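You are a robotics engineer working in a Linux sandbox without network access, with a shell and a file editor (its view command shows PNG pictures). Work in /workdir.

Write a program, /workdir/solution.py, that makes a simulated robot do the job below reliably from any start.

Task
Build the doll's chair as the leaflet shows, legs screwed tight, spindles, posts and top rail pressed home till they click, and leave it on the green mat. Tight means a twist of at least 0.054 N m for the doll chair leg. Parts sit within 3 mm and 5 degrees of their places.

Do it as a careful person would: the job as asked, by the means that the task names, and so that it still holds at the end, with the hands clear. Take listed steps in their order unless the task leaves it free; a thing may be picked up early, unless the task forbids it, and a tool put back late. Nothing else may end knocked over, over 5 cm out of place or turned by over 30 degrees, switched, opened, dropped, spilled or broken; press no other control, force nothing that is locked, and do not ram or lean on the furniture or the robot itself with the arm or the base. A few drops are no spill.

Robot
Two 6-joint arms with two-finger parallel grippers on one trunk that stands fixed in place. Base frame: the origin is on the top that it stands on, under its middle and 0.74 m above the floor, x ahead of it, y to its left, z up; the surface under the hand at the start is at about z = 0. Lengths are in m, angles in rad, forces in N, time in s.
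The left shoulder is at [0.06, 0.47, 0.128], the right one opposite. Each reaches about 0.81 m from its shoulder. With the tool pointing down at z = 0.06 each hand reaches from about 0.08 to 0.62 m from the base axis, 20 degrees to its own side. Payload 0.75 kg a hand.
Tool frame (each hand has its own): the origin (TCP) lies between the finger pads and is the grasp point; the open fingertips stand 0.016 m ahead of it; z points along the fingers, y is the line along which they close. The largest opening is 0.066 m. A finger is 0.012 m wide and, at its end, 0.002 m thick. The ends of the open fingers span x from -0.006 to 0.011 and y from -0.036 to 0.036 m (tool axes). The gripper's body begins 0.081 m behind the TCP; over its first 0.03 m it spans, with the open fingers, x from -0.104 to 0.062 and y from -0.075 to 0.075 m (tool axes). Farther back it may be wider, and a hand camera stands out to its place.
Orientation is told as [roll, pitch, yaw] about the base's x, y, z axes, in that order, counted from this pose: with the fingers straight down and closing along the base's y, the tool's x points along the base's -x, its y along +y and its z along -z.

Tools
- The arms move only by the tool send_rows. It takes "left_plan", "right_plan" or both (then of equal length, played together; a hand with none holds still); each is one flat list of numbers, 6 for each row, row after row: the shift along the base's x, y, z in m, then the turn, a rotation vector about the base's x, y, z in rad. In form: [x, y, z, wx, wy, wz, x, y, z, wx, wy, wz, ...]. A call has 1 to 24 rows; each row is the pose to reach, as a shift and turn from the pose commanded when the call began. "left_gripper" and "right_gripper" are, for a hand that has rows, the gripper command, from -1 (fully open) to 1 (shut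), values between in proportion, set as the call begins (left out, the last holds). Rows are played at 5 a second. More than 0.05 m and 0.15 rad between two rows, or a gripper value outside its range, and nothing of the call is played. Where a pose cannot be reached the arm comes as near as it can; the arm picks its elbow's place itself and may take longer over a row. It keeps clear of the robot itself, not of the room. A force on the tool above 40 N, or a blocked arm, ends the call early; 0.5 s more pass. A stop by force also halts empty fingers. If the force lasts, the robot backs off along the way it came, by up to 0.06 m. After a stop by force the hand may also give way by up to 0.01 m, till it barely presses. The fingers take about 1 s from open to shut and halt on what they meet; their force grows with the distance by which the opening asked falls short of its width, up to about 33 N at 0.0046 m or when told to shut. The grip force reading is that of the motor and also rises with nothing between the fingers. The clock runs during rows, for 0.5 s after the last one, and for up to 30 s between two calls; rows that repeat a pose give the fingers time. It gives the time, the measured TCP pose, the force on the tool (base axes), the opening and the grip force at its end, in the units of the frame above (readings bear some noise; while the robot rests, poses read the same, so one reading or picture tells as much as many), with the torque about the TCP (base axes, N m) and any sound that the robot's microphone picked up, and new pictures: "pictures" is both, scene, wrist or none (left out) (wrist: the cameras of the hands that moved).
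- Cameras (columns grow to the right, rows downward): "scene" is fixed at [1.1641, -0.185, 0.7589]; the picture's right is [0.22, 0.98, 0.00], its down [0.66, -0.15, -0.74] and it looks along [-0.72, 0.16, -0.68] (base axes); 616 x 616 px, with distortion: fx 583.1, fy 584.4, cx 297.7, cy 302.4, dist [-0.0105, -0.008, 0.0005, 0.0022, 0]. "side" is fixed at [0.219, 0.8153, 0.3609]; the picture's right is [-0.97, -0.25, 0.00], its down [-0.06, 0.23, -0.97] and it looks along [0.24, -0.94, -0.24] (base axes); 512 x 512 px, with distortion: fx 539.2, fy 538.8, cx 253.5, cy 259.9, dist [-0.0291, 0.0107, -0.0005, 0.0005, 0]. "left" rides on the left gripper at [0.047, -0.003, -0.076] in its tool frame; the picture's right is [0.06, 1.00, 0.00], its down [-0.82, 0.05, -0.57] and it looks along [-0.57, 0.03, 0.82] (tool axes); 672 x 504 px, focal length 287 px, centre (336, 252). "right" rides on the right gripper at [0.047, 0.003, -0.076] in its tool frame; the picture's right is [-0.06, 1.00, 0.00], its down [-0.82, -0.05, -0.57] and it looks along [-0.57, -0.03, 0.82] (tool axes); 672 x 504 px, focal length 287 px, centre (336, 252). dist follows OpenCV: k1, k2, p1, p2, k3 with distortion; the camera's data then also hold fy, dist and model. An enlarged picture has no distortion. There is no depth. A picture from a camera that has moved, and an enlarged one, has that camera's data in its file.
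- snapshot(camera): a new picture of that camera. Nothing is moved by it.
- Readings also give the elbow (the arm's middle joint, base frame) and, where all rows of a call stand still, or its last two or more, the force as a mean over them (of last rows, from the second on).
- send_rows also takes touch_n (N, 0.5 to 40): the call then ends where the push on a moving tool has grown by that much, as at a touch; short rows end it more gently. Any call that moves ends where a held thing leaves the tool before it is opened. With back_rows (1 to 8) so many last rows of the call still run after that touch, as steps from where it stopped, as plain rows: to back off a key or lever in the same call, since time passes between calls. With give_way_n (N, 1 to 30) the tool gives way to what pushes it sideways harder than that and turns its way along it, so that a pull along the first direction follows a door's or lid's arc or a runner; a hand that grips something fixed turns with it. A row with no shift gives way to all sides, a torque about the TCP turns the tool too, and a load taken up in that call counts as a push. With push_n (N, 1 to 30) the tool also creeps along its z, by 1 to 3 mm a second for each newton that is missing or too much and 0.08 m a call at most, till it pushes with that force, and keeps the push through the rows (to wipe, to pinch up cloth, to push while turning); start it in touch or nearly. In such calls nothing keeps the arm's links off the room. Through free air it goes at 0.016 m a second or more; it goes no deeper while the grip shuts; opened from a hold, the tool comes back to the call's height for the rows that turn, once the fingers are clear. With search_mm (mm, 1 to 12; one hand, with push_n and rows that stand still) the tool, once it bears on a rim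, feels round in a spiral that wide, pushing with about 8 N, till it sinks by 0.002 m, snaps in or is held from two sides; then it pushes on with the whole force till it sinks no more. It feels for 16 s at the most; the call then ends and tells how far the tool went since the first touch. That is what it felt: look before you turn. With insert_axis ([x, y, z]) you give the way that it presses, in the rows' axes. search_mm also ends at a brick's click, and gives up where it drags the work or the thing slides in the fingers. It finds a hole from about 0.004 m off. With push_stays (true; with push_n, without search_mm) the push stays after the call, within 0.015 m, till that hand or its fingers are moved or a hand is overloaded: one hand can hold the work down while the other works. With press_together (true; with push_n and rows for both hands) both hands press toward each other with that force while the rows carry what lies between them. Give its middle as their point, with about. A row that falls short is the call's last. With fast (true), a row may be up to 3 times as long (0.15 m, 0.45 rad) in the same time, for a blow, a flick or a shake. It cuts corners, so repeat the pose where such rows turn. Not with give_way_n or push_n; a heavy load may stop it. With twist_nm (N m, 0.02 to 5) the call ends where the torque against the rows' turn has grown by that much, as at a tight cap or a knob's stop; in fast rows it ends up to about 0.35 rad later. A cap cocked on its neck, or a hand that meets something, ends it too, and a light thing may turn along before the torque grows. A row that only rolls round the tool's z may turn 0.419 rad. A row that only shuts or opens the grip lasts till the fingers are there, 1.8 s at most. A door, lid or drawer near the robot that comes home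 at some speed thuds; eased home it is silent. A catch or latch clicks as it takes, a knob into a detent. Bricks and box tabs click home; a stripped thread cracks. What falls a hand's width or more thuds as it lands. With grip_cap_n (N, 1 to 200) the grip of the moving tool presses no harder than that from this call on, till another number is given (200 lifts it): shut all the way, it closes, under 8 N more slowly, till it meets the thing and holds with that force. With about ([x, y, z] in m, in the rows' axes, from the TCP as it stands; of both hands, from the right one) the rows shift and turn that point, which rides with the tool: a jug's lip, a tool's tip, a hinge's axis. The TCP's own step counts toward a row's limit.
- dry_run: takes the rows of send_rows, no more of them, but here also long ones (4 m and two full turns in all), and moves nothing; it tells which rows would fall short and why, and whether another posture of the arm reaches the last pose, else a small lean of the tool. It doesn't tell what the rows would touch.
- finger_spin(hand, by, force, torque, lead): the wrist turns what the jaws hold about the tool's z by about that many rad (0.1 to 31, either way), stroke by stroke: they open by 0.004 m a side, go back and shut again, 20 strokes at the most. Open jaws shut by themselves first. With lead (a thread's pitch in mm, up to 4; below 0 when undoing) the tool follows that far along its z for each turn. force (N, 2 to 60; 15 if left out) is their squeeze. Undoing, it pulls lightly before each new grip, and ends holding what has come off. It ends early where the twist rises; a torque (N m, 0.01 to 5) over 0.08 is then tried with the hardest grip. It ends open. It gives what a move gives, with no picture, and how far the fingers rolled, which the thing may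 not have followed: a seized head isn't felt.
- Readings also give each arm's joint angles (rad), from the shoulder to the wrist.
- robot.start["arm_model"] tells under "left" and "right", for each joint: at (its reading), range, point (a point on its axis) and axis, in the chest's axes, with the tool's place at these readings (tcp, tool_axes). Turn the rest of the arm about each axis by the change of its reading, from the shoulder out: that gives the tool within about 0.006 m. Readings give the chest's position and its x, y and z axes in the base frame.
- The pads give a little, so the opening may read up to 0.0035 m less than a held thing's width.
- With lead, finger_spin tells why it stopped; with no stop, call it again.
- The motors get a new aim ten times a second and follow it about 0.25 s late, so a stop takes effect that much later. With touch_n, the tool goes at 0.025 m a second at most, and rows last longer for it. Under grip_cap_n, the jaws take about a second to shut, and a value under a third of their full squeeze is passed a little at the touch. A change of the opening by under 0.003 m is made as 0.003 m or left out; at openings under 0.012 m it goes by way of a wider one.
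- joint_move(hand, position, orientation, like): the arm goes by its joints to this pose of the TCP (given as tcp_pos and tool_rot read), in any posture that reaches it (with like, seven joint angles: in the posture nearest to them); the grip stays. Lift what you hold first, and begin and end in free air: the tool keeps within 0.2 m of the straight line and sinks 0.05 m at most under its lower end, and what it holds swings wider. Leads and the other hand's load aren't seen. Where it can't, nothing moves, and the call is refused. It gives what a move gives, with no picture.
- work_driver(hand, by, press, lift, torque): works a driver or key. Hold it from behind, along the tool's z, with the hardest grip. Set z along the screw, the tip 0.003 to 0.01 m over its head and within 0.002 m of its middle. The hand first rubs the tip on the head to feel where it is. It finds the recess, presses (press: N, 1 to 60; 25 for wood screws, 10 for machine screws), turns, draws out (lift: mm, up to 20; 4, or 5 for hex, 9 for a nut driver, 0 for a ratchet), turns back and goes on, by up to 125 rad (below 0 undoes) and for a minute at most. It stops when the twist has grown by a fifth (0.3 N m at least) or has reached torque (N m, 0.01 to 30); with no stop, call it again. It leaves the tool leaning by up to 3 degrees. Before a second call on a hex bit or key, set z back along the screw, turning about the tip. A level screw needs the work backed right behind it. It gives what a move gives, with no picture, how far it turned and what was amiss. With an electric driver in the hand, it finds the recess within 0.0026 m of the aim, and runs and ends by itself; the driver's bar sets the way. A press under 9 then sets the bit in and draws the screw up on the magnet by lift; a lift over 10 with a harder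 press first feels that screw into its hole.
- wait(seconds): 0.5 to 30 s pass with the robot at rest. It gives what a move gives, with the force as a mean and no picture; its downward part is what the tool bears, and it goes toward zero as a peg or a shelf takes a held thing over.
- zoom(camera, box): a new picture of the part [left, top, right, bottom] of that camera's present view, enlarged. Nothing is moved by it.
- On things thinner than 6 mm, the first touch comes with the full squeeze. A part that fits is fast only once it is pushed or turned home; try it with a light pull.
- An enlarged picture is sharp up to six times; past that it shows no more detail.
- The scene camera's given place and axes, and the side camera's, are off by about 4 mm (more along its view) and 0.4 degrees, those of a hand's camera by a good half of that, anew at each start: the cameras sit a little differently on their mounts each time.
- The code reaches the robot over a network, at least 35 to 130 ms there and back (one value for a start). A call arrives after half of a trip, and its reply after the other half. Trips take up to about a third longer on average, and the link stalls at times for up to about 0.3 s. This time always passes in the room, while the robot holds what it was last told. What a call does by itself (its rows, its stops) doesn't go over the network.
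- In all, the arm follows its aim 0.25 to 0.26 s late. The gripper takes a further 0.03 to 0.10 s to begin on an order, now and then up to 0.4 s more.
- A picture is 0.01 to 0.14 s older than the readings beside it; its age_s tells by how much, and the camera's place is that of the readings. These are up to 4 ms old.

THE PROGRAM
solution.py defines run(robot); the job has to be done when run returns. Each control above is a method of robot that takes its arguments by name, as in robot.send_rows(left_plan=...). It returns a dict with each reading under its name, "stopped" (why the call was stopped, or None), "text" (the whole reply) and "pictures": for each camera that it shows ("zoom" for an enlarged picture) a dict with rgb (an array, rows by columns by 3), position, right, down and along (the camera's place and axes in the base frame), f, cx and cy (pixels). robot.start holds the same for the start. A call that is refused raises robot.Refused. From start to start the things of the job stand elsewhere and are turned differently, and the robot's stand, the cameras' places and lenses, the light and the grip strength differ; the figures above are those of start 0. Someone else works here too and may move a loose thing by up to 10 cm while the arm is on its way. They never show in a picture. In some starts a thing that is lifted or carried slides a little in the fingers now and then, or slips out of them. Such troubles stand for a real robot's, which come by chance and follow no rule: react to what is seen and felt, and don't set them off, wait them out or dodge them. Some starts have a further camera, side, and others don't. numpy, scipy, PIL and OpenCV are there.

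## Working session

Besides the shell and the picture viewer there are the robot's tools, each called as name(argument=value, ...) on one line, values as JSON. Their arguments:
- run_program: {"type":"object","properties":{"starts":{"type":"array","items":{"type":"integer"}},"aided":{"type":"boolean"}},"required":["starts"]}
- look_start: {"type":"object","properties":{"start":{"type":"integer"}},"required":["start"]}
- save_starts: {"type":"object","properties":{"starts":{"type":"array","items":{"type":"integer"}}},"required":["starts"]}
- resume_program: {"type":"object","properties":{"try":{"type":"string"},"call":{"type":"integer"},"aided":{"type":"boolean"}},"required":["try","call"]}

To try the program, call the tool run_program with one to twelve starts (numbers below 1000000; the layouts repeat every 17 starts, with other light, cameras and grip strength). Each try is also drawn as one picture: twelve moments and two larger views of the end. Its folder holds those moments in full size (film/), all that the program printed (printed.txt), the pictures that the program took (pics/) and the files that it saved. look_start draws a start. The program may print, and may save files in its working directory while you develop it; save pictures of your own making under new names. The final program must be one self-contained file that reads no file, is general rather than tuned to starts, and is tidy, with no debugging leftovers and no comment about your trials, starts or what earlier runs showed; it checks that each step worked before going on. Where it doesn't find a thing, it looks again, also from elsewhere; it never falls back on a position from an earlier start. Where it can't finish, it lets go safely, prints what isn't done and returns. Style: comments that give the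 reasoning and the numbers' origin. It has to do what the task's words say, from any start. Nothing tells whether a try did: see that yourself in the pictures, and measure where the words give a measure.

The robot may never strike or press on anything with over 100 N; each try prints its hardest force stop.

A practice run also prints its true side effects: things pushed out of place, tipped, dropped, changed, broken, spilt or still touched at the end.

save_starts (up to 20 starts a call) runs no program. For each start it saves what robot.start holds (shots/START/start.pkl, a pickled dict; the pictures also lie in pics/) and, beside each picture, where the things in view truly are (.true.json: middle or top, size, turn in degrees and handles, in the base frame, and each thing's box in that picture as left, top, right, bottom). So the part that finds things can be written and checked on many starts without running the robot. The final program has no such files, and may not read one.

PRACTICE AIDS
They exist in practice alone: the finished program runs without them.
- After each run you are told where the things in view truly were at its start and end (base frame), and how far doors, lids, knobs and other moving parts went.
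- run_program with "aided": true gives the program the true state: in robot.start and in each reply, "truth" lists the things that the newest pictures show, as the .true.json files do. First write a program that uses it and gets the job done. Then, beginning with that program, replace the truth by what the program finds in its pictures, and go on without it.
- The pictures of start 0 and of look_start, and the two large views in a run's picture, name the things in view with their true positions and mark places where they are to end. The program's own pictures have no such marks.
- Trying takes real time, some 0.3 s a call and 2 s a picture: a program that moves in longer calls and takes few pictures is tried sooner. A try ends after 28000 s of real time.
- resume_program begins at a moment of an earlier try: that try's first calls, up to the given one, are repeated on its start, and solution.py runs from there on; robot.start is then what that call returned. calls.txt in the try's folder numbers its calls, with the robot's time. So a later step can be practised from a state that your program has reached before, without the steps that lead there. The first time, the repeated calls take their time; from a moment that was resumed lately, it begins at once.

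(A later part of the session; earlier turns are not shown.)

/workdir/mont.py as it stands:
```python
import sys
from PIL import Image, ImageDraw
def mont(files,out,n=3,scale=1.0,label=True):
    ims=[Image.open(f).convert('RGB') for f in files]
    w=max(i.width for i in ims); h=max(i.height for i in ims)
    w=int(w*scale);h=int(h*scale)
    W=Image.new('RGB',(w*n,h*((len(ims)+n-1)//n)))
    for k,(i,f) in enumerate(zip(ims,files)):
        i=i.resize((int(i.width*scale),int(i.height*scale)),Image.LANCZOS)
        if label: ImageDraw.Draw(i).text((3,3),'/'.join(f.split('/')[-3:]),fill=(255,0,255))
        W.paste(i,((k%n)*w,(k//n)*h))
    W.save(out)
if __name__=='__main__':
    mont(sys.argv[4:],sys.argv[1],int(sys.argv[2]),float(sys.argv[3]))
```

run_program(starts=[18,19,21,22,23,24,25,26,28,29,30,31])

```text
start 18: the program ran to its end; ended at 1721 s after 1101 calls; force stops 0; side effects: none; picture: runs/040_start18/film.png
truly, at the start (base frame, m): green mat top [0.386, -0.073, 0.005], turned -130.0 degrees; doll chair seat middle [0.386, -0.073, 0.016], turned -130.0 degrees; doll chair leg middle [0.732, -0.221, 0.074], turned 150.0 degrees; doll chair leg middle [0.654, -0.175, 0.074], turned 150.0 degrees; doll chair leg middle [0.694, -0.285, 0.074], turned 150.0 degrees; doll chair leg middle [0.616, -0.24, 0.074], turned 150.0 degrees; corner post middle [0.235, 0.073, 0.069], turned 129.0 degrees; thin spindle middle [0.315, 0.117, 0.069], turned 129.0 degrees; thin spindle middle [0.283, 0.156, 0.069], turned 129.0 degrees; thin spindle middle [0.197, 0.12, 0.069], turned 129.0 degrees; thin spindle middle [0.252, 0.195, 0.069], turned 129.0 degrees; thin spindle middle [0.221, 0.235, 0.069], turned 129.0 degrees; corner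 post middle [0.16, 0.167, 0.069], turned 129.0 degrees; top rail middle [0.61, -0.339, 0.021], turned 150.0 degrees; leaflet middle [0.174, -0.245, 0.133], turned 136.0 degrees; green mat middle [0.386, -0.073, 0.003], turned -130.0 degrees
truly, at the end (base frame, m): doll chair seat middle [0.375, -0.048, 0.141], turned 31.0 degrees; doll chair leg middle [0.351, -0.12, 0.071], turned 25.0 degrees; doll chair leg middle [0.31, -0.041, 0.071], turned -68.0 degrees; doll chair leg middle [0.399, 0.013, 0.071], turned 29.0 degrees; doll chair leg middle [0.45, -0.059, 0.071], turned 74.0 degrees; corner post middle [0.235, 0.073, 0.069], turned 129.0 degrees; thin spindle middle [0.371, 0.137, 0.019], turned 162.0 degrees; thin spindle middle [0.315, -0.03, 0.205], turned 124.0 degrees; thin spindle middle [0.366, 0.008, 0.205], turned 143.0 degrees; thin spindle middle [0.347, -0.001, 0.205], turned 130.0 degrees; thin spindle middle [0.33, -0.014, 0.205], turned 141.0 degrees; corner post middle [0.16, 0.167, 0.069], turned 129.0 degrees; top rail middle [0.578, -0.351, 0.021], turned 150.0 degrees; leaflet middle [0.175, -0.244, 0.133], turned 136.0 degrees; leg tray middle [0.618, -0.283, 0.008], turned 150.0 degrees
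truly, parts that move: brown carton front bottom flap turns from 90 (shut) to 0 (open) degrees: 0 at the start, 0 to 0 on the way, 0 at the end
While fitting a spindle: the spindle is not in its place
While fitting a spindle: no grip on the spindle
While fitting a spindle: no grip on the spindle
While fitting a spindle: no grip on the spindle
While fitting a spindle: no grip on the spindle
While fitting a spindle: no grip on the spindle
While fitting a spindle: the right arm stopped in row 8 (right hand): the arm was blocked (upper arm on something outside); the commanded pose is now the measured one
Not done: spindles to fit: 1; posts to fit: 2; rails to fit: 1; the finished chair was not seen standing on the mat

start 19: the program ran to its end; ended at 2000 s after 1294 calls; force stops 0; side effects: none; picture: runs/040_start19/film.png
truly, at the start (base frame, m): green mat top [0.411, -0.058, 0.005], turned -37.0 degrees; doll chair seat middle [0.411, -0.058, 0.016], turned -37.0 degrees; doll chair leg middle [0.711, -0.229, 0.074], turned 137.0 degrees; doll chair leg middle [0.645, -0.168, 0.074], turned 137.0 degrees; doll chair leg middle [0.66, -0.284, 0.074], turned 137.0 degrees; doll chair leg middle [0.594, -0.222, 0.074], turned 137.0 degrees; corner post middle [0.246, 0.089, 0.069], turned 130.0 degrees; thin spindle middle [0.325, 0.136, 0.069], turned 130.0 degrees; thin spindle middle [0.293, 0.174, 0.069], turned 130.0 degrees; thin spindle middle [0.208, 0.135, 0.069], turned 130.0 degrees; thin spindle middle [0.26, 0.212, 0.069], turned 130.0 degrees; thin spindle middle [0.228, 0.25, 0.069], turned 130.0 degrees; corner post middle [0.169, 0.181, 0.069], turned 130.0 degrees; top rail middle [0.566, -0.318, 0.021], turned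 137.0 degrees; leaflet middle [0.193, -0.281, 0.133], turned 124.0 degrees; spindle tray middle [0.223, 0.148, 0.008], turned 130.0 degrees
truly, at the end (base frame, m): green mat top [0.408, -0.06, 0.005], turned -37.0 degrees; doll chair seat middle [0.402, -0.043, 0.141], turned 33.0 degrees; doll chair leg middle [0.337, -0.037, 0.071], turned -49.0 degrees; doll chair leg middle [0.38, -0.115, 0.071], turned 40.0 degrees; doll chair leg middle [0.477, -0.052, 0.071], turned 32.0 degrees; doll chair leg middle [0.425, 0.019, 0.071], turned -137.0 degrees; corner post middle [0.329, -0.047, 0.205], turned -129.0 degrees; thin spindle middle [0.373, 0.003, 0.205], turned 129.0 degrees; thin spindle middle [0.342, -0.026, 0.205], turned -177.0 degrees; thin spindle middle [0.413, 0.019, 0.205], turned 142.0 degrees; thin spindle middle [0.392, 0.013, 0.205], turned 132.0 degrees; thin spindle middle [0.356, -0.01, 0.205], turned 144.0 degrees; corner post middle [0.437, 0.022, 0.205], turned 13.0 degrees; top rail middle [0.379, -0.006, 0.273], turned 33.0 degrees; leaflet middle [0.193, -0.281, 0.133], turned 124.0 degrees; leg tray middle [0.586, -0.275, 0.008], turned 137.0 degrees
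The chair is built and stands on the mat.

start 21: the simulator could not run this start; take another

start 22: the program ran to its end; ended at 1715 s after 1116 calls; force stops 0; side effects: none; picture: runs/040_start22/film.png
truly, at the start (base frame, m): green mat top [0.387, -0.087, 0.005], turned 32.0 degrees; doll chair seat middle [0.387, -0.087, 0.016], turned 32.0 degrees; doll chair leg middle [0.719, -0.229, 0.074], turned 131.0 degrees; doll chair leg middle [0.66, -0.161, 0.074], turned 131.0 degrees; doll chair leg middle [0.662, -0.278, 0.074], turned 131.0 degrees; doll chair leg middle [0.603, -0.21, 0.074], turned 131.0 degrees; corner post middle [0.237, 0.078, 0.069], turned 133.0 degrees; thin spindle middle [0.313, 0.128, 0.069], turned 133.0 degrees; thin spindle middle [0.279, 0.165, 0.069], turned 133.0 degrees; thin spindle middle [0.196, 0.122, 0.069], turned 133.0 degrees; thin spindle middle [0.245, 0.201, 0.069], turned 133.0 degrees; thin spindle middle [0.211, 0.238, 0.069], turned 133.0 degrees; corner post middle [0.155, 0.165, 0.069], turned 133.0 degrees; top rail middle [0.579, -0.316, 0.021], turned 108.0 degrees; leaflet middle [0.166, -0.22, 0.133], turned 135.0 degrees; green mat middle [0.387, -0.087, 0.003], turned 32.0 degrees
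truly, at the end (base frame, m): green mat top [0.383, -0.088, 0.005], turned 32.0 degrees; doll chair seat middle [0.373, -0.068, 0.141], turned 31.0 degrees; doll chair leg middle [0.397, -0.007, 0.071], turned -131.0 degrees; doll chair leg middle [0.447, -0.08, 0.071], turned 5.0 degrees; doll chair leg middle [0.348, -0.139, 0.071], turned 31.0 degrees; doll chair leg middle [0.308, -0.06, 0.071], turned -48.0 degrees; corner post middle [0.41, -0.005, 0.205], turned 149.0 degrees; thin spindle middle [0.364, -0.012, 0.205], turned 131.0 degrees; thin spindle middle [0.345, -0.021, 0.205], turned 130.0 degrees; thin spindle middle [0.385, -0.007, 0.205], turned 152.0 degrees; thin spindle middle [0.313, -0.049, 0.205], turned 130.0 degrees; thin spindle middle [0.328, -0.034, 0.205], turned 131.0 degrees; corner post middle [0.3, -0.07, 0.205], turned -109.0 degrees; top rail middle [0.351, -0.031, 0.273], turned 30.0 degrees; leg tray middle [0.59, -0.263, 0.008], turned 131.0 degrees; leaflet middle [0.166, -0.22, 0.133], turned 135.0 degrees
The chair is built and stands on the mat.

start 23: the simulator could not run this start; take another

start 24: the program ran to its end; ended at 1707 s after 1189 calls; force stops 0; side effects: none; picture: runs/040_start24/film.png
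truly, at the start (base frame, m): green mat top [0.409, -0.084, 0.005], turned 131.0 degrees; doll chair seat middle [0.409, -0.084, 0.016], turned 131.0 degrees; doll chair leg middle [0.751, -0.271, 0.074], turned 121.0 degrees; doll chair leg middle [0.704, -0.194, 0.074], turned 121.0 degrees; doll chair leg middle [0.687, -0.31, 0.074], turned 121.0 degrees; doll chair leg middle [0.64, -0.233, 0.074], turned 121.0 degrees; corner post middle [0.255, 0.076, 0.069], turned 138.0 degrees; thin spindle middle [0.326, 0.133, 0.069], turned 138.0 degrees; thin spindle middle [0.289, 0.167, 0.069], turned 138.0 degrees; thin spindle middle [0.21, 0.116, 0.069], turned 138.0 degrees; thin spindle middle [0.252, 0.2, 0.069], turned 138.0 degrees; thin spindle middle [0.214, 0.233, 0.069], turned 138.0 degrees; corner post middle [0.166, 0.156, 0.069], turned 138.0 degrees; top rail middle [0.576, -0.322, 0.021], turned 106.0 degrees; leaflet middle [0.153, -0.264, 0.133], turned 145.0 degrees; spindle tray middle [0.224, 0.131, 0.008], turned 138.0 degrees
truly, at the end (base frame, m): green mat top [0.407, -0.085, 0.005], turned 131.0 degrees; doll chair seat middle [0.394, -0.064, 0.141], turned 33.0 degrees; doll chair leg middle [0.469, -0.072, 0.071], turned 30.0 degrees; doll chair leg middle [0.416, -0.002, 0.071], turned -107.0 degrees; doll chair leg middle [0.329, -0.058, 0.071], turned -58.0 degrees; doll chair leg middle [0.371, -0.135, 0.071], turned 33.0 degrees; corner post middle [0.321, -0.068, 0.205], turned -129.0 degrees; thin spindle middle [0.364, -0.017, 0.205], turned 132.0 degrees; thin spindle middle [0.333, -0.047, 0.205], turned 131.0 degrees; thin spindle middle [0.404, -0.002, 0.205], turned 164.0 degrees; thin spindle middle [0.383, -0.008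, 0.205], turned 142.0 degrees; thin spindle middle [0.348, -0.03, 0.205], turned 153.0 degrees; corner post middle [0.428, 0.001, 0.205], turned 29.0 degrees; top rail middle [0.371, -0.027, 0.273], turned 33.0 degrees; leaflet middle [0.153, -0.264, 0.133], turned 145.0 degrees; leg tray middle [0.621, -0.288, 0.008], turned 121.0 degrees
The chair is built and stands on the mat.

start 25: the program ran to its end; ended at 1884 s after 1248 calls; force stops 0; side effects: none; picture: runs/040_start25/film.png
truly, at the start (base frame, m): green mat top [0.462, -0.083, 0.005], turned -46.0 degrees; doll chair seat middle [0.462, -0.083, 0.016], turned -46.0 degrees; doll chair leg middle [0.756, -0.259, 0.074], turned 143.0 degrees; doll chair leg middle [0.684, -0.204, 0.074], turned 143.0 degrees; doll chair leg middle [0.711, -0.318, 0.074], turned 143.0 degrees; doll chair leg middle [0.639, -0.264, 0.074], turned 143.0 degrees; corner post middle [0.23, 0.086, 0.069], turned 129.0 degrees; thin spindle middle [0.309, 0.131, 0.069], turned 129.0 degrees; thin spindle middle [0.278, 0.17, 0.069], turned 129.0 degrees; thin spindle middle [0.192, 0.133, 0.069], turned 129.0 degrees; thin spindle middle [0.247, 0.209, 0.069], turned 129.0 degrees; thin spindle middle [0.216, 0.248, 0.069], turned 129.0 degrees; corner post middle [0.155, 0.18, 0.069], turned 129.0 degrees; top rail middle [0.621, -0.362, 0.021], turned 143.0 degrees; spindle tray middle [0.208, 0.146, 0.008], turned 129.0 degrees; leaflet middle [0.182, -0.283, 0.133], turned 143.0 degrees
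truly, at the end (base frame, m): green mat top [0.46, -0.084, 0.005], turned -46.0 degrees; doll chair seat middle [0.445, -0.064, 0.141], turned 37.0 degrees; doll chair leg middle [0.38, -0.063, 0.071], turned -85.0 degrees; doll chair leg middle [0.427, -0.137, 0.071], turned 59.0 degrees; doll chair leg middle [0.52, -0.068, 0.071], turned 52.0 degrees; doll chair leg middle [0.463, -0.001, 0.071], turned -132.0 degrees; corner post middle [0.475, 0.003, 0.205], turned 156.0 degrees; thin spindle middle [0.397, -0.034, 0.205], turned 139.0 degrees; thin spindle middle [0.384, -0.052, 0.205], turned 137.0 degrees; thin spindle middle [0.451, -0.001, 0.205], turned 177.0 degrees; thin spindle middle [0.412, -0.02, 0.205], turned 148.0 degrees; thin spindle middle [0.43, -0.009, 0.206], turned 147.0 degrees; corner post middle [0.372, -0.074, 0.205], turned 128.0 degrees; top rail middle [0.419, -0.029, 0.273], turned 37.0 degrees; leaflet middle [0.182, -0.283, 0.133], turned 143.0 degrees; leg tray middle [0.635, -0.309, 0.008], turned 143.0 degrees
The chair is built and stands on the mat.

start 26: the program ran to its end; ended at 2392 s after 1615 calls; force stops 0; side effects: none; picture: runs/040_start26/film.png
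truly, at the start (base frame, m): green mat top [0.458, -0.073, 0.005], turned 42.0 degrees; doll chair seat middle [0.458, -0.073, 0.016], turned 42.0 degrees; doll chair leg middle [0.725, -0.231, 0.074], turned 148.0 degrees; doll chair leg middle [0.648, -0.184, 0.074], turned 148.0 degrees; doll chair leg middle [0.686, -0.295, 0.074], turned 148.0 degrees; doll chair leg middle [0.609, -0.248, 0.074], turned 148.0 degrees; corner post middle [0.23, 0.093, 0.069], turned 123.0 degrees; thin spindle middle [0.314, 0.129, 0.069], turned 123.0 degrees; thin spindle middle [0.287, 0.171, 0.069], turned 123.0 degrees; thin spindle middle [0.198, 0.144, 0.069], turned 123.0 degrees; thin spindle middle [0.26, 0.214, 0.069], turned 123.0 degrees; thin spindle middle [0.233, 0.256, 0.069], turned 123.0 degrees; corner post middle [0.165, 0.195, 0.069], turned 123.0 degrees; top rail middle [0.601, -0.348, 0.021], turned 148.0 degrees; spindle tray middle [0.215, 0.155, 0.008], turned 123.0 degrees; green mat middle [0.458, -0.073, 0.003], turned 42.0 degrees
truly, at the end (base frame, m): doll chair seat middle [0.435, -0.055, 0.141], turned 39.0 degrees; doll chair leg middle [0.45, 0.009, 0.071], turned -158.0 degrees; doll chair leg middle [0.51, -0.056, 0.071], turned 35.0 degrees; doll chair leg middle [0.42, -0.129, 0.071], turned 10.0 degrees; doll chair leg middle [0.369, -0.057, 0.071], turned -62.0 degrees; corner post middle [0.462, 0.013, 0.205], turned 160.0 degrees; thin spindle middle [0.373, -0.045, 0.206], turned 131.0 degrees; thin spindle middle [0.4, -0.012, 0.205], turned 143.0 degrees; thin spindle middle [0.438, 0.008, 0.205], turned 148.0 degrees; thin spindle middle [0.418, -0.001, 0.205], turned 131.0 degrees; thin spindle middle [0.385, -0.027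, 0.205], turned 129.0 degrees; corner post middle [0.362, -0.067, 0.205], turned 116.0 degrees; top rail middle [0.408, -0.021, 0.273], turned 39.0 degrees; leaflet middle [0.187, -0.261, 0.133], turned 138.0 degrees; leg tray middle [0.61, -0.29, 0.008], turned 149.0 degrees
While fitting the top rail: the rail does not go into its hole
The chair is built and stands on the mat.

start 28: the program ran to its end; ended at 1748 s after 1204 calls; force stops 0; side effects: none; picture: runs/040_start28/film.png
truly, at the start (base frame, m): green mat top [0.425, -0.094, 0.005], turned -45.0 degrees; doll chair seat middle [0.425, -0.094, 0.016], turned -45.0 degrees; doll chair leg middle [0.749, -0.258, 0.074], turned 138.0 degrees; doll chair leg middle [0.682, -0.197, 0.074], turned 138.0 degrees; doll chair leg middle [0.698, -0.313, 0.074], turned 138.0 degrees; doll chair leg middle [0.632, -0.252, 0.074], turned 138.0 degrees; corner post middle [0.245, 0.057, 0.069], turned 134.0 degrees; thin spindle middle [0.32, 0.109, 0.069], turned 134.0 degrees; thin spindle middle [0.285, 0.145, 0.069], turned 134.0 degrees; thin spindle middle [0.203, 0.1, 0.069], turned 134.0 degrees; thin spindle middle [0.25, 0.181, 0.069], turned 134.0 degrees; thin spindle middle [0.215, 0.216, 0.069], turned 134.0 degrees; corner post middle [0.161, 0.143, 0.069], turned 134.0 degrees; top rail middle [0.605, -0.348, 0.021], turned 138.0 degrees; spindle tray middle [0.217, 0.114, 0.008], turned 134.0 degrees; leaflet middle [0.171, -0.292, 0.133], turned 143.0 degrees
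truly, at the end (base frame, m): green mat top [0.423, -0.095, 0.005], turned -45.0 degrees; doll chair seat middle [0.414, -0.074, 0.141], turned 33.0 degrees; doll chair leg middle [0.349, -0.068, 0.071], turned -54.0 degrees; doll chair leg middle [0.391, -0.146, 0.071], turned 33.0 degrees; doll chair leg middle [0.489, -0.083, 0.071], turned 56.0 degrees; doll chair leg middle [0.436, -0.012, 0.071], turned -112.0 degrees; corner post middle [0.449, -0.009, 0.205], turned 164.0 degrees; thin spindle middle [0.425, -0.012, 0.205], turned 142.0 degrees; thin spindle middle [0.385, -0.028, 0.205], turned 143.0 degrees; thin spindle middle [0.404, -0.018, 0.205], turned 134.0 degrees; thin spindle middle [0.354, -0.057, 0.205], turned 143.0 degrees; thin spindle middle [0.368, -0.041, 0.205], turned 131.0 degrees; corner post middle [0.341, -0.078, 0.205], turned -98.0 degrees; top rail middle [0.391, -0.038, 0.273], turned 32.0 degrees; leaflet middle [0.171, -0.292, 0.133], turned 143.0 degrees; leg tray middle [0.624, -0.3, 0.008], turned 138.0 degrees
The chair is built and stands on the mat.

start 29: the program ran to its end; ended at 1758 s after 1209 calls; force stops 0; side effects: none; picture: runs/040_start29/film.png
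truly, at the start (base frame, m): green mat top [0.445, -0.085, 0.005], turned 39.0 degrees; doll chair seat middle [0.445, -0.085, 0.016], turned 39.0 degrees; doll chair leg middle [0.769, -0.245, 0.074], turned 142.0 degrees; doll chair leg middle [0.698, -0.19, 0.074], turned 142.0 degrees; doll chair leg middle [0.723, -0.304, 0.074], turned 142.0 degrees; doll chair leg middle [0.652, -0.249, 0.074], turned 142.0 degrees; corner post middle [0.238, 0.067, 0.069], turned 134.0 degrees; thin spindle middle [0.313, 0.119, 0.069], turned 134.0 degrees; thin spindle middle [0.278, 0.155, 0.069], turned 134.0 degrees; thin spindle middle [0.196, 0.11, 0.069], turned 134.0 degrees; thin spindle middle [0.243, 0.191, 0.069], turned 134.0 degrees; thin spindle middle [0.208, 0.227, 0.069], turned 134.0 degrees; corner post middle [0.154, 0.153, 0.069], turned 134.0 degrees; top rail middle [0.617, -0.371, 0.021], turned 142.0 degrees; leaflet middle [0.262, -0.337, 0.133], turned 136.0 degrees; spindle tray middle [0.21, 0.124, 0.008], turned 134.0 degrees
truly, at the end (base frame, m): green mat top [0.442, -0.088, 0.005], turned 39.0 degrees; doll chair seat middle [0.424, -0.066, 0.141], turned 35.0 degrees; doll chair leg middle [0.444, -0.003, 0.071], turned 174.0 degrees; doll chair leg middle [0.499, -0.072, 0.071], turned 57.0 degrees; doll chair leg middle [0.404, -0.138, 0.071], turned 5.0 degrees; doll chair leg middle [0.359, -0.062, 0.071], turned 0.0 degrees; corner post middle [0.456, 0.0, 0.205], turned 164.0 degrees; thin spindle middle [0.393, -0.02, 0.205], turned 144.0 degrees; thin spindle middle [0.363, -0.051, 0.205], turned 143.0 degrees; thin spindle middle [0.432, -0.003, 0.205], turned 167.0 degrees; thin spindle middle [0.411, -0.01, 0.205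], turned 148.0 degrees; thin spindle middle [0.377, -0.034, 0.205], turned 145.0 degrees; corner post middle [0.351, -0.072, 0.205], turned -76.0 degrees; top rail middle [0.399, -0.03, 0.273], turned 34.0 degrees; leaflet middle [0.262, -0.337, 0.133], turned 136.0 degrees; leg tray middle [0.648, -0.293, 0.008], turned 143.0 degrees
The chair is built and stands on the mat.

start 30: the simulator could not run this start; take another

start 31: the program ran to its end; ended at 1732 s after 1194 calls; force stops 0; side effects: none; picture: runs/040_start31/film.png
truly, at the start (base frame, m): green mat top [0.424, -0.069, 0.005], turned 136.0 degrees; doll chair seat middle [0.424, -0.069, 0.016], turned 136.0 degrees; doll chair leg middle [0.71, -0.213, 0.074], turned 144.0 degrees; doll chair leg middle [0.637, -0.161, 0.074], turned 144.0 degrees; doll chair leg middle [0.666, -0.274, 0.074], turned 144.0 degrees; doll chair leg middle [0.593, -0.221, 0.074], turned 144.0 degrees; corner post middle [0.254, 0.081, 0.069], turned 132.0 degrees; thin spindle middle [0.331, 0.131, 0.069], turned 132.0 degrees; thin spindle middle [0.297, 0.168, 0.069], turned 132.0 degrees; thin spindle middle [0.214, 0.125, 0.069], turned 132.0 degrees; thin spindle middle [0.263, 0.204, 0.069], turned 132.0 degrees; thin spindle middle [0.229, 0.241, 0.069], turned 132.0 degrees; corner post middle [0.173, 0.169, 0.069], turned 132.0 degrees; top rail middle [0.583, -0.309, 0.021], turned -25.0 degrees; spindle tray middle [0.229, 0.139, 0.008], turned 132.0 degrees; leaflet middle [0.152, -0.264, 0.133], turned 144.0 degrees
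truly, at the end (base frame, m): green mat top [0.42, -0.071, 0.005], turned 136.0 degrees; doll chair seat middle [0.411, -0.05, 0.141], turned 34.0 degrees; doll chair leg middle [0.486, -0.058, 0.071], turned 23.0 degrees; doll chair leg middle [0.432, 0.012, 0.071], turned -134.0 degrees; doll chair leg middle [0.345, -0.046, 0.071], turned -71.0 degrees; doll chair leg middle [0.389, -0.122, 0.071], turned 31.0 degrees; corner post middle [0.444, 0.015, 0.205], turned 166.0 degrees; thin spindle middle [0.38, -0.004, 0.205], turned 125.0 degrees; thin spindle middle [0.35, -0.034, 0.205], turned 124.0 degrees; thin spindle middle [0.42, 0.012, 0.205], turned 155.0 degrees; thin spindle middle [0.399, 0.006, 0.205], turned 135.0 degrees; thin spindle middle [0.364, -0.018, 0.205], turned 134.0 degrees; corner post middle [0.338, -0.056, 0.205], turned 114.0 degrees; top rail middle [0.387, -0.014, 0.273], turned 34.0 degrees; leaflet middle [0.152, -0.264, 0.133], turned 144.0 degrees; leg tray middle [0.624, -0.256, 0.008], turned 144.0 degrees
The chair is built and stands on the mat.
```

```bash
cd /workdir
python3 final.py; n=$(grep -n "TROUBLE" runs/040_start18/notes.txt | head -1 | cut -d: -f1); sed -n "$((n-42)),\$p" runs/040_start18/notes.txt | grep -v " match \(post\|leaflet\|mat\|rail\)" | cut -c1-190 | head -90
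```

```text
unused arg stance given
unused arg camera q
2301 lines; 30 over 120, longest 141
[807 1200s] push 6 [0.6, -1.3, 1.3, -3.3, 3.6, -0.8] [ 1.3 -1.   1.8]
[808 1201s] push 9 [0.6, -1.4, 1.4, -5.6, 2.7, -0.2] [ 1.2 -1.6  4.3]
[809 1202s] push 12 [0.7, -1.5, 1.6, -11.6, 9.4, 0.9] [-5.4  5.5  2.6]
[810 1202s] push 15 [0.5, -1.0, 1.7, -11.2, 12.8, 0.4] [ 1.  -0.4  8.9]
[811 1203s] push 18 [0.4, -0.4, 1.8, -7.6, 9.3, 0.4] [-0.3  1.3 12.2]
[812 1204s] push 21 [0.3, 0.6, 1.6, 0.3, -1.3, 0.0] [ 0.1 -0.5 15.2]
   >> 813 send_rows ['heard: snap']
[813 1205s] push 24 [-0.0, 1.0, 5.6, -1.6, -0.5, 3.7] [-1.3 -0.5 15.2]
[815 1207s] pressed 0.5 1 None
[817 1211s] == fitting a spindle
[818 1211s] match tray scene [-0.0, -0.0, 0.0, 0.0, 0.0, 0.3] [0.78]
[818 1211s] match spindle scene [0.0, 0.0, 0.0, 0.0, 0.0, 0.0] [0.78]
[818 1211s] match spindle scene [0.0, 0.0, 0.0, 0.0, 0.0, 0.0] [0.78]
[818 1211s] match spindle scene [0.0, 0.0, 0.0, 0.0, 0.0, 0.0] [0.81]
[818 1211s] fetch spindle 0.59
[821 1216s] pick spindle [-0.3, -1.0, -1.2, 0.5, 0.3, 0.0] [0.71 0.77]
[830 1231s] work [0.5, -0.1, 0.0, 0.0, 0.0, 0.5] 0.64 0
[830 1231s] discs 5 [-0.6, 0.3, 0.2]
[831 1231s] held [2.8, 7.2, -0.1, 20.1, -7.6, 0.1] [0.59 0.64 0.5 ]
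[841 1244s] above [-0.3, -0.1, 4.2]
[842 1246s] enter 0.9 [-0.2, 0.2, -0.9]
[844 1246s] work [0.8, -0.4, 0.0, 0.0, 0.0, -19.6] 0.59 0
[844 1246s] discs 3 [-1.0, 0.6, 17.9]
[845 1246s] held [1.1, 2.5, -0.1, 26.1, -14.5, 0.1] [0.63 0.61 0.53]
[845 1246s] entered [2.2, 1.6, -1.0]
[845 1246s] hold 0.97 [396.3, -82.2, 152.0]
[850 1254s] held down [0.6, 0.5, -0.7]
[851 1255s] push 3 [-0.7, 0.1, -2.2, -4.7, -3.3, -5.6] [0.9 0.4 6.4]
[852 1256s] push 6 [-0.3, -0.1, -2.1, 0.7, -2.6, -1.5] [-3.7  3.1  9.2]
[853 1256s] push 9 [-0.3, -0.3, -2.1, 4.6, -5.1, 0.6] [-5.1  4.2 12.3]
[854 1257s] push 12 [-0.4, 0.0, -2.0, 2.8, -2.7, -3.4] [ 4.9 -2.6 17.1]
   >> 857 send_rows ['heard: thud, thud']
[862 1268s] push 3 [-0.3, -0.6, 3.5, -6.6, 0.1, -2.3] [ 9.3 -7.1  1.7]
[863 1269s] push 6 [-0.5, -1.2, 9.1, -17.1, 3.3, -1.4] [-0.8  0.7 -2.9]
[864 1270s] push 9 [-0.6, -1.4, 8.9, -17.1, 4.9, -0.2] [ 4.7 -4.1  1.7]
[865 1270s] push 12 [-0.5, -1.5, 13.6, -17.4, 7.3, -2.2] [ 5.1 -3.5  2.7]
[867 1272s] pressed 0.5 0 None
[873 1285s] work [0.4, -1.6, 0.0, 0.0, 0.0, -1.1] 0.6 0
[873 1285s] discs 6 [-0.1, 0.9, 4.6]
[873 1285s] back spindle 5.7 [-8.0, 0.6] [0.15 0.07]
[873 1285s] !! TROUBLE the spindle is not in its place ['<lambda>:2275', 'fit_upright:2088', 'judge:2105', 'inspect_back:2125']
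[876 1285s] == freeing the hands
[881 1293s] == looking how things stand
[889 1302s] match tray scene [0.0, 0.0, 0.0, 0.0, 0.0, 0.0] [0.]
[890 1302s] seek spindle scene [384.4, 65.3, -681.3] [0.42]
[891 1302s] match spindle scene [37.2, 68.1, -142.6, 108.4, 1650.9, -954.2] [0.31]
[891 1302s] seek spindle scene [416.7, 44.5, -529.9] [0.41]
[892 1302s] match spindle scene [69.2, 47.4, -137.6, 107.6, 1650.8, -953.4] [0.33]
[892 1302s] seek spindle scene [487.3, -13.9, 2346.7] [0.41]
[893 1302s] match spindle scene [144.2, -14.8, -137.6, -1768.0, 147.3, 1431.1] [0.29]
[896 1311s] seek spindle right [370.8, -118.2, 529.9] [0.39]
[897 1311s] match spindle right [11.0, -124.0, -137.6, -809.2, 1346.4, -12.5] [0.64]
[897 1311s] == fitting a spindle
[898 1311s] match tray scene [0.0, 0.0, 0.0, 0.0, 0.0, 0.0] [0.]
[898 1311s] fetch spindle 0.57
[902 1321s] pick spindle [-0.8, -1.6, -0.4, 2.1, 0.5, -0.0] [0.61 0.67]
[911 1337s] work [0.1, -1.0, 0.0, 0.0, 0.0, -4.8] 0.7 0
[911 1337s] discs 4 [-0.3, -0.1, 2.8]
[912 1337s] held [1.0, 1.1, 0.5, -1.5, 2.1, -0.0] [0.57 0.74 0.51]
[914 1341s] above [-0.1, -0.0, 3.9]
[915 1343s] enter 0.1 [-0.2, 0.2, -0.1]
[917 1343s] work [0.3, 0.3, 0.0, 0.0, 0.0, -0.6] 0.72 0
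[917 1343s] discs 4 [-0.5, 0.0, 1.0]
[918 1343s] held [0.3, -0.4, 0.3, 0.9, -4.2, 0.0] [0.42 0.75 0.53]
[918 1343s] entered [-0.1, -0.6, 0.1]
[918 1343s] hold 0.97 [396.3, -83.6, 152.0]
[922 1353s] held down [0.0, -0.1, -0.5]
[923 1354s] push 3 [-0.3, 0.2, -1.8, 10.8, -5.4, -1.9] [ 1.5 -0.6  8.7]
[924 1354s] push 6 [-0.5, 0.5, -1.4, 8.8, -5.7, -5.1] [ 4.7 -2.9 11.6]
[925 1355s] push 9 [0.0, 0.8, -0.8, 5.3, -2.1, -2.1] [-1.5  0.  12.5]
[926 1356s] push 12 [0.7, 1.0, -0.6, 0.5, 4.4, -0.1] [-4.5  2.2 15. ]
[934 1366s] push 3 [0.6, -1.1, -0.4, -3.5, 2.4, 6.1] [10.7 -9.7  2.7]
[935 1367s] push 6 [0.6, -1.3, -0.4, -7.1, 7.3, -1.7] [10.4 -7.6  6.2]
[936 1368s] push 9 [1.4, -1.6, -0.3, -4.7, 3.9, -1.9] [ 2.4 -2.1  6.4]
[937 1369s] push 12 [1.3, -1.6, -0.3, -5.0, 3.6, -3.0] [-1.9  2.3  6.6]
[938 1370s] push 15 [0.6, -0.8, -0.4, -4.9, 6.7, -3.5] [-5.4  5.2  7.4]
[939 1370s] push 18 [-0.2, -0.3, -0.0, -4.3, 7.4, 2.7] [-5.4  4.5 11. ]
[940 1371s] push 21 [-0.1, -0.3, 0.1, -3.5, 6.7, 2.7] [ 1.9 -1.5 16.9]
[941 1372s] push 24 [-0.0, -0.3, 0.2, -3.5, 6.7, 2.7] [ 1.9 -1.8 19.1]
[942 1373s] push 27 [-0.1, -0.3, 0.6, -4.4, 5.8, 2.5] [ 3.9 -2.8 22.7]
[943 1374s] push 30 [-0.0, -0.3, 1.1, -6.3, 3.8, 0.9] [ 2.6 -1.1 23.5]
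[944 1374s] push 33 [0.2, -0.4, 1.8, -6.6, 2.0, 0.6] [ 1.1 -1.4 27.7]
   >> 945 send_rows ['heard: snap']
[945 1375s] push 36 [0.3, -0.2, 5.5, -10.0, -1.7, -0.5] [ 2.9 -2.  29.2]
[947 1377s] pressed 0.5 1 None
[949 1381s] == fitting a spindle
[950 1381s] match tray scene [-0.0, -0.0, 0.0, 0.0, 0.0, -0.2] [0.78]
[950 1381s] match spindle scene [0.0, 0.0, 0.0, 0.0, 0.0, 0.0] [0.81]
[950 1381s] fetch spindle 0.59
[953 1385s] pick spindle [-1.3, -1.5, 0.2, 0.8, 1.3, -0.0] [0.85]
```

```bash
cd /workdir; rm -f view/a.png; python3 mont.py view/a.png 1 1 runs/040_start18/k0821_pick.jpg runs/040_start18/k0831_inspect.jpg runs/040_start18/k0845_inspect.jpg; sed -n '/^\[953 /,$p' runs/040_start18/notes.txt | grep -v " match \(post\|leaflet\|mat\|rail\|tray\)\| push \|discs" | cut -c1-170 | head -70
```

```text
[953 1385s] pick spindle [-1.3, -1.5, 0.2, 0.8, 1.3, -0.0] [0.85]
[965 1409s] work [-0.3, -0.9, 0.0, 0.0, 0.0, -4.0] 0.69 0
[966 1409s] held [1.3, 1.8, 0.4, 2.5, -0.3, -0.0] [0.47 0.7  0.47]
[969 1414s] above [-0.3, -0.3, 3.7]
[970 1416s] enter -0.3 [-0.6, -0.4, 0.3]
[972 1416s] work [-0.2, -0.7, 0.0, 0.0, 0.0, -8.2] 0.71 0
[973 1416s] held [0.9, -0.3, -0.8, 5.3, -1.4, 0.0] [0.48 0.73 0.6 ]
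[973 1416s] entered [0.1, -0.3, -0.5]
[973 1416s] hold 0.97 [396.0, -84.3, 152.0]
[979 1429s] held down [-0.5, -0.6, -0.8]
   >> 1000 send_rows ['heard: snap']
[1002 1452s] pressed 0.5 1 None
[1004 1456s] == fitting a spindle
[1004 1456s] restage left 0.0 0.0 False
[1004 1456s] restage right 0.0 0.0 False
[1004 1456s] !! TROUBLE no grip on the spindle ['<lambda>:2275', 'fit_upright:2078', 'fetch:1720']
[1007 1456s] == freeing the hands
[1012 1494s] == looking how things stand
[1021 1504s] match spindle scene [-0.6, -1.9, 0.0, 0.0, 0.0, -5.7] [0.05]
[1022 1504s] seek spindle scene [521.3, -208.6, 1059.8] [0.59]
[1023 1504s] match spindle scene [159.9, -88.9, 1.0, 0.0, 0.0, 521.0] [0.46]
[1023 1504s] == fitting a spindle
[1023 1504s] restage left 0.0 0.0 False
[1023 1504s] restage right 0.0 0.0 False
[1023 1504s] !! TROUBLE no grip on the spindle ['<lambda>:2275', 'fit_upright:2078', 'fetch:1720']
[1026 1504s] == freeing the hands
[1031 1545s] == looking how things stand
[1039 1548s] match spindle scene [-3.9, -6.6, 0.0, -0.0, -0.0, 0.0] [0.46]
[1039 1548s] == fitting a spindle
[1039 1548s] restage left 0.0 0.0 False
[1039 1548s] restage right 0.0 0.0 False
[1039 1548s] !! TROUBLE no grip on the spindle ['<lambda>:2275', 'fit_upright:2078', 'fetch:1720']
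[1042 1548s] == freeing the hands
[1047 1586s] == looking how things stand
[1055 1589s] match spindle scene [-4.2, -7.1, 0.0, -0.0, -0.0, 0.1] [0.46]
[1055 1589s] == fitting a spindle
[1055 1589s] restage left 0.0 0.0 False
[1055 1589s] restage right 0.0 0.0 False
[1055 1589s] !! TROUBLE no grip on the spindle ['<lambda>:2275', 'fit_upright:2078', 'fetch:1720']
[1058 1589s] == freeing the hands
[1063 1627s] == looking how things stand
[1071 1630s] match spindle scene [-4.6, -7.8, 0.0, 0.0, 0.0, -0.3] [0.46]
[1071 1630s] == fitting a spindle
[1071 1630s] restage left 0.0 0.0 False
[1071 1630s] restage right 0.0 0.0 False
[1071 1630s] !! TROUBLE no grip on the spindle ['<lambda>:2275', 'fit_upright:2078', 'fetch:1720']
[1074 1630s] == freeing the hands
[1079 1668s] == looking how things stand
[1087 1671s] match spindle scene [-5.0, -8.4, 0.0, -0.0, -0.0, 0.2] [0.46]
[1087 1671s] == fitting a spindle
[1087 1671s] restage left 0.0 0.0 False
[1087 1671s] restage right 0.0 0.02 [100.3, 160.8, -1110.1]
[1090 1705s] pick spindle [6.1, 5.8, -2.6, -2.5, 1.4, -1.7] [0.52 0.44]
   >> 1091 send_rows ['the right upper arm leant on something, up to 43 N', 'hardest press of base, trunk or arm so far: 43 N', 'stopped in row 8 (right hand): the arm wa
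[1091 1708s] !! TROUBLE the right arm stopped in row 8 (right hand): the arm was blocked (upper arm on something outside); the commanded pose is now the measured one ['<l
[1094 1708s] == freeing the hands
   >> 1095 send_rows ['the right upper arm leant on something, up to 26 N', 'hardest press of base, trunk or arm so far: 43 N']
   >> 1096 joint_move ['the right upper arm leant on something, up to 17 N', 'hardest press of base, trunk or arm so far: 43 N']
   >> 1097 send_rows ['the right upper arm leant on something, up to 16 N', 'hardest press of base, trunk or arm so far: 43 N']
   >> 1098 send_rows ['the right upper arm leant on something, up to 16 N', 'hardest press of base, trunk or arm so far: 43 N']
   >> 1099 joint_move ['hardest press of base, trunk or arm so far: 43 N']
[1099 1716s] == clearing the hands
   >> 1100 send_rows ['hardest press of base, trunk or arm so far: 43 N']
[1100 1717s] == clearing the hands
   >> 1101 send_rows ['hardest press of base, trunk or arm so far: 43 N']
```

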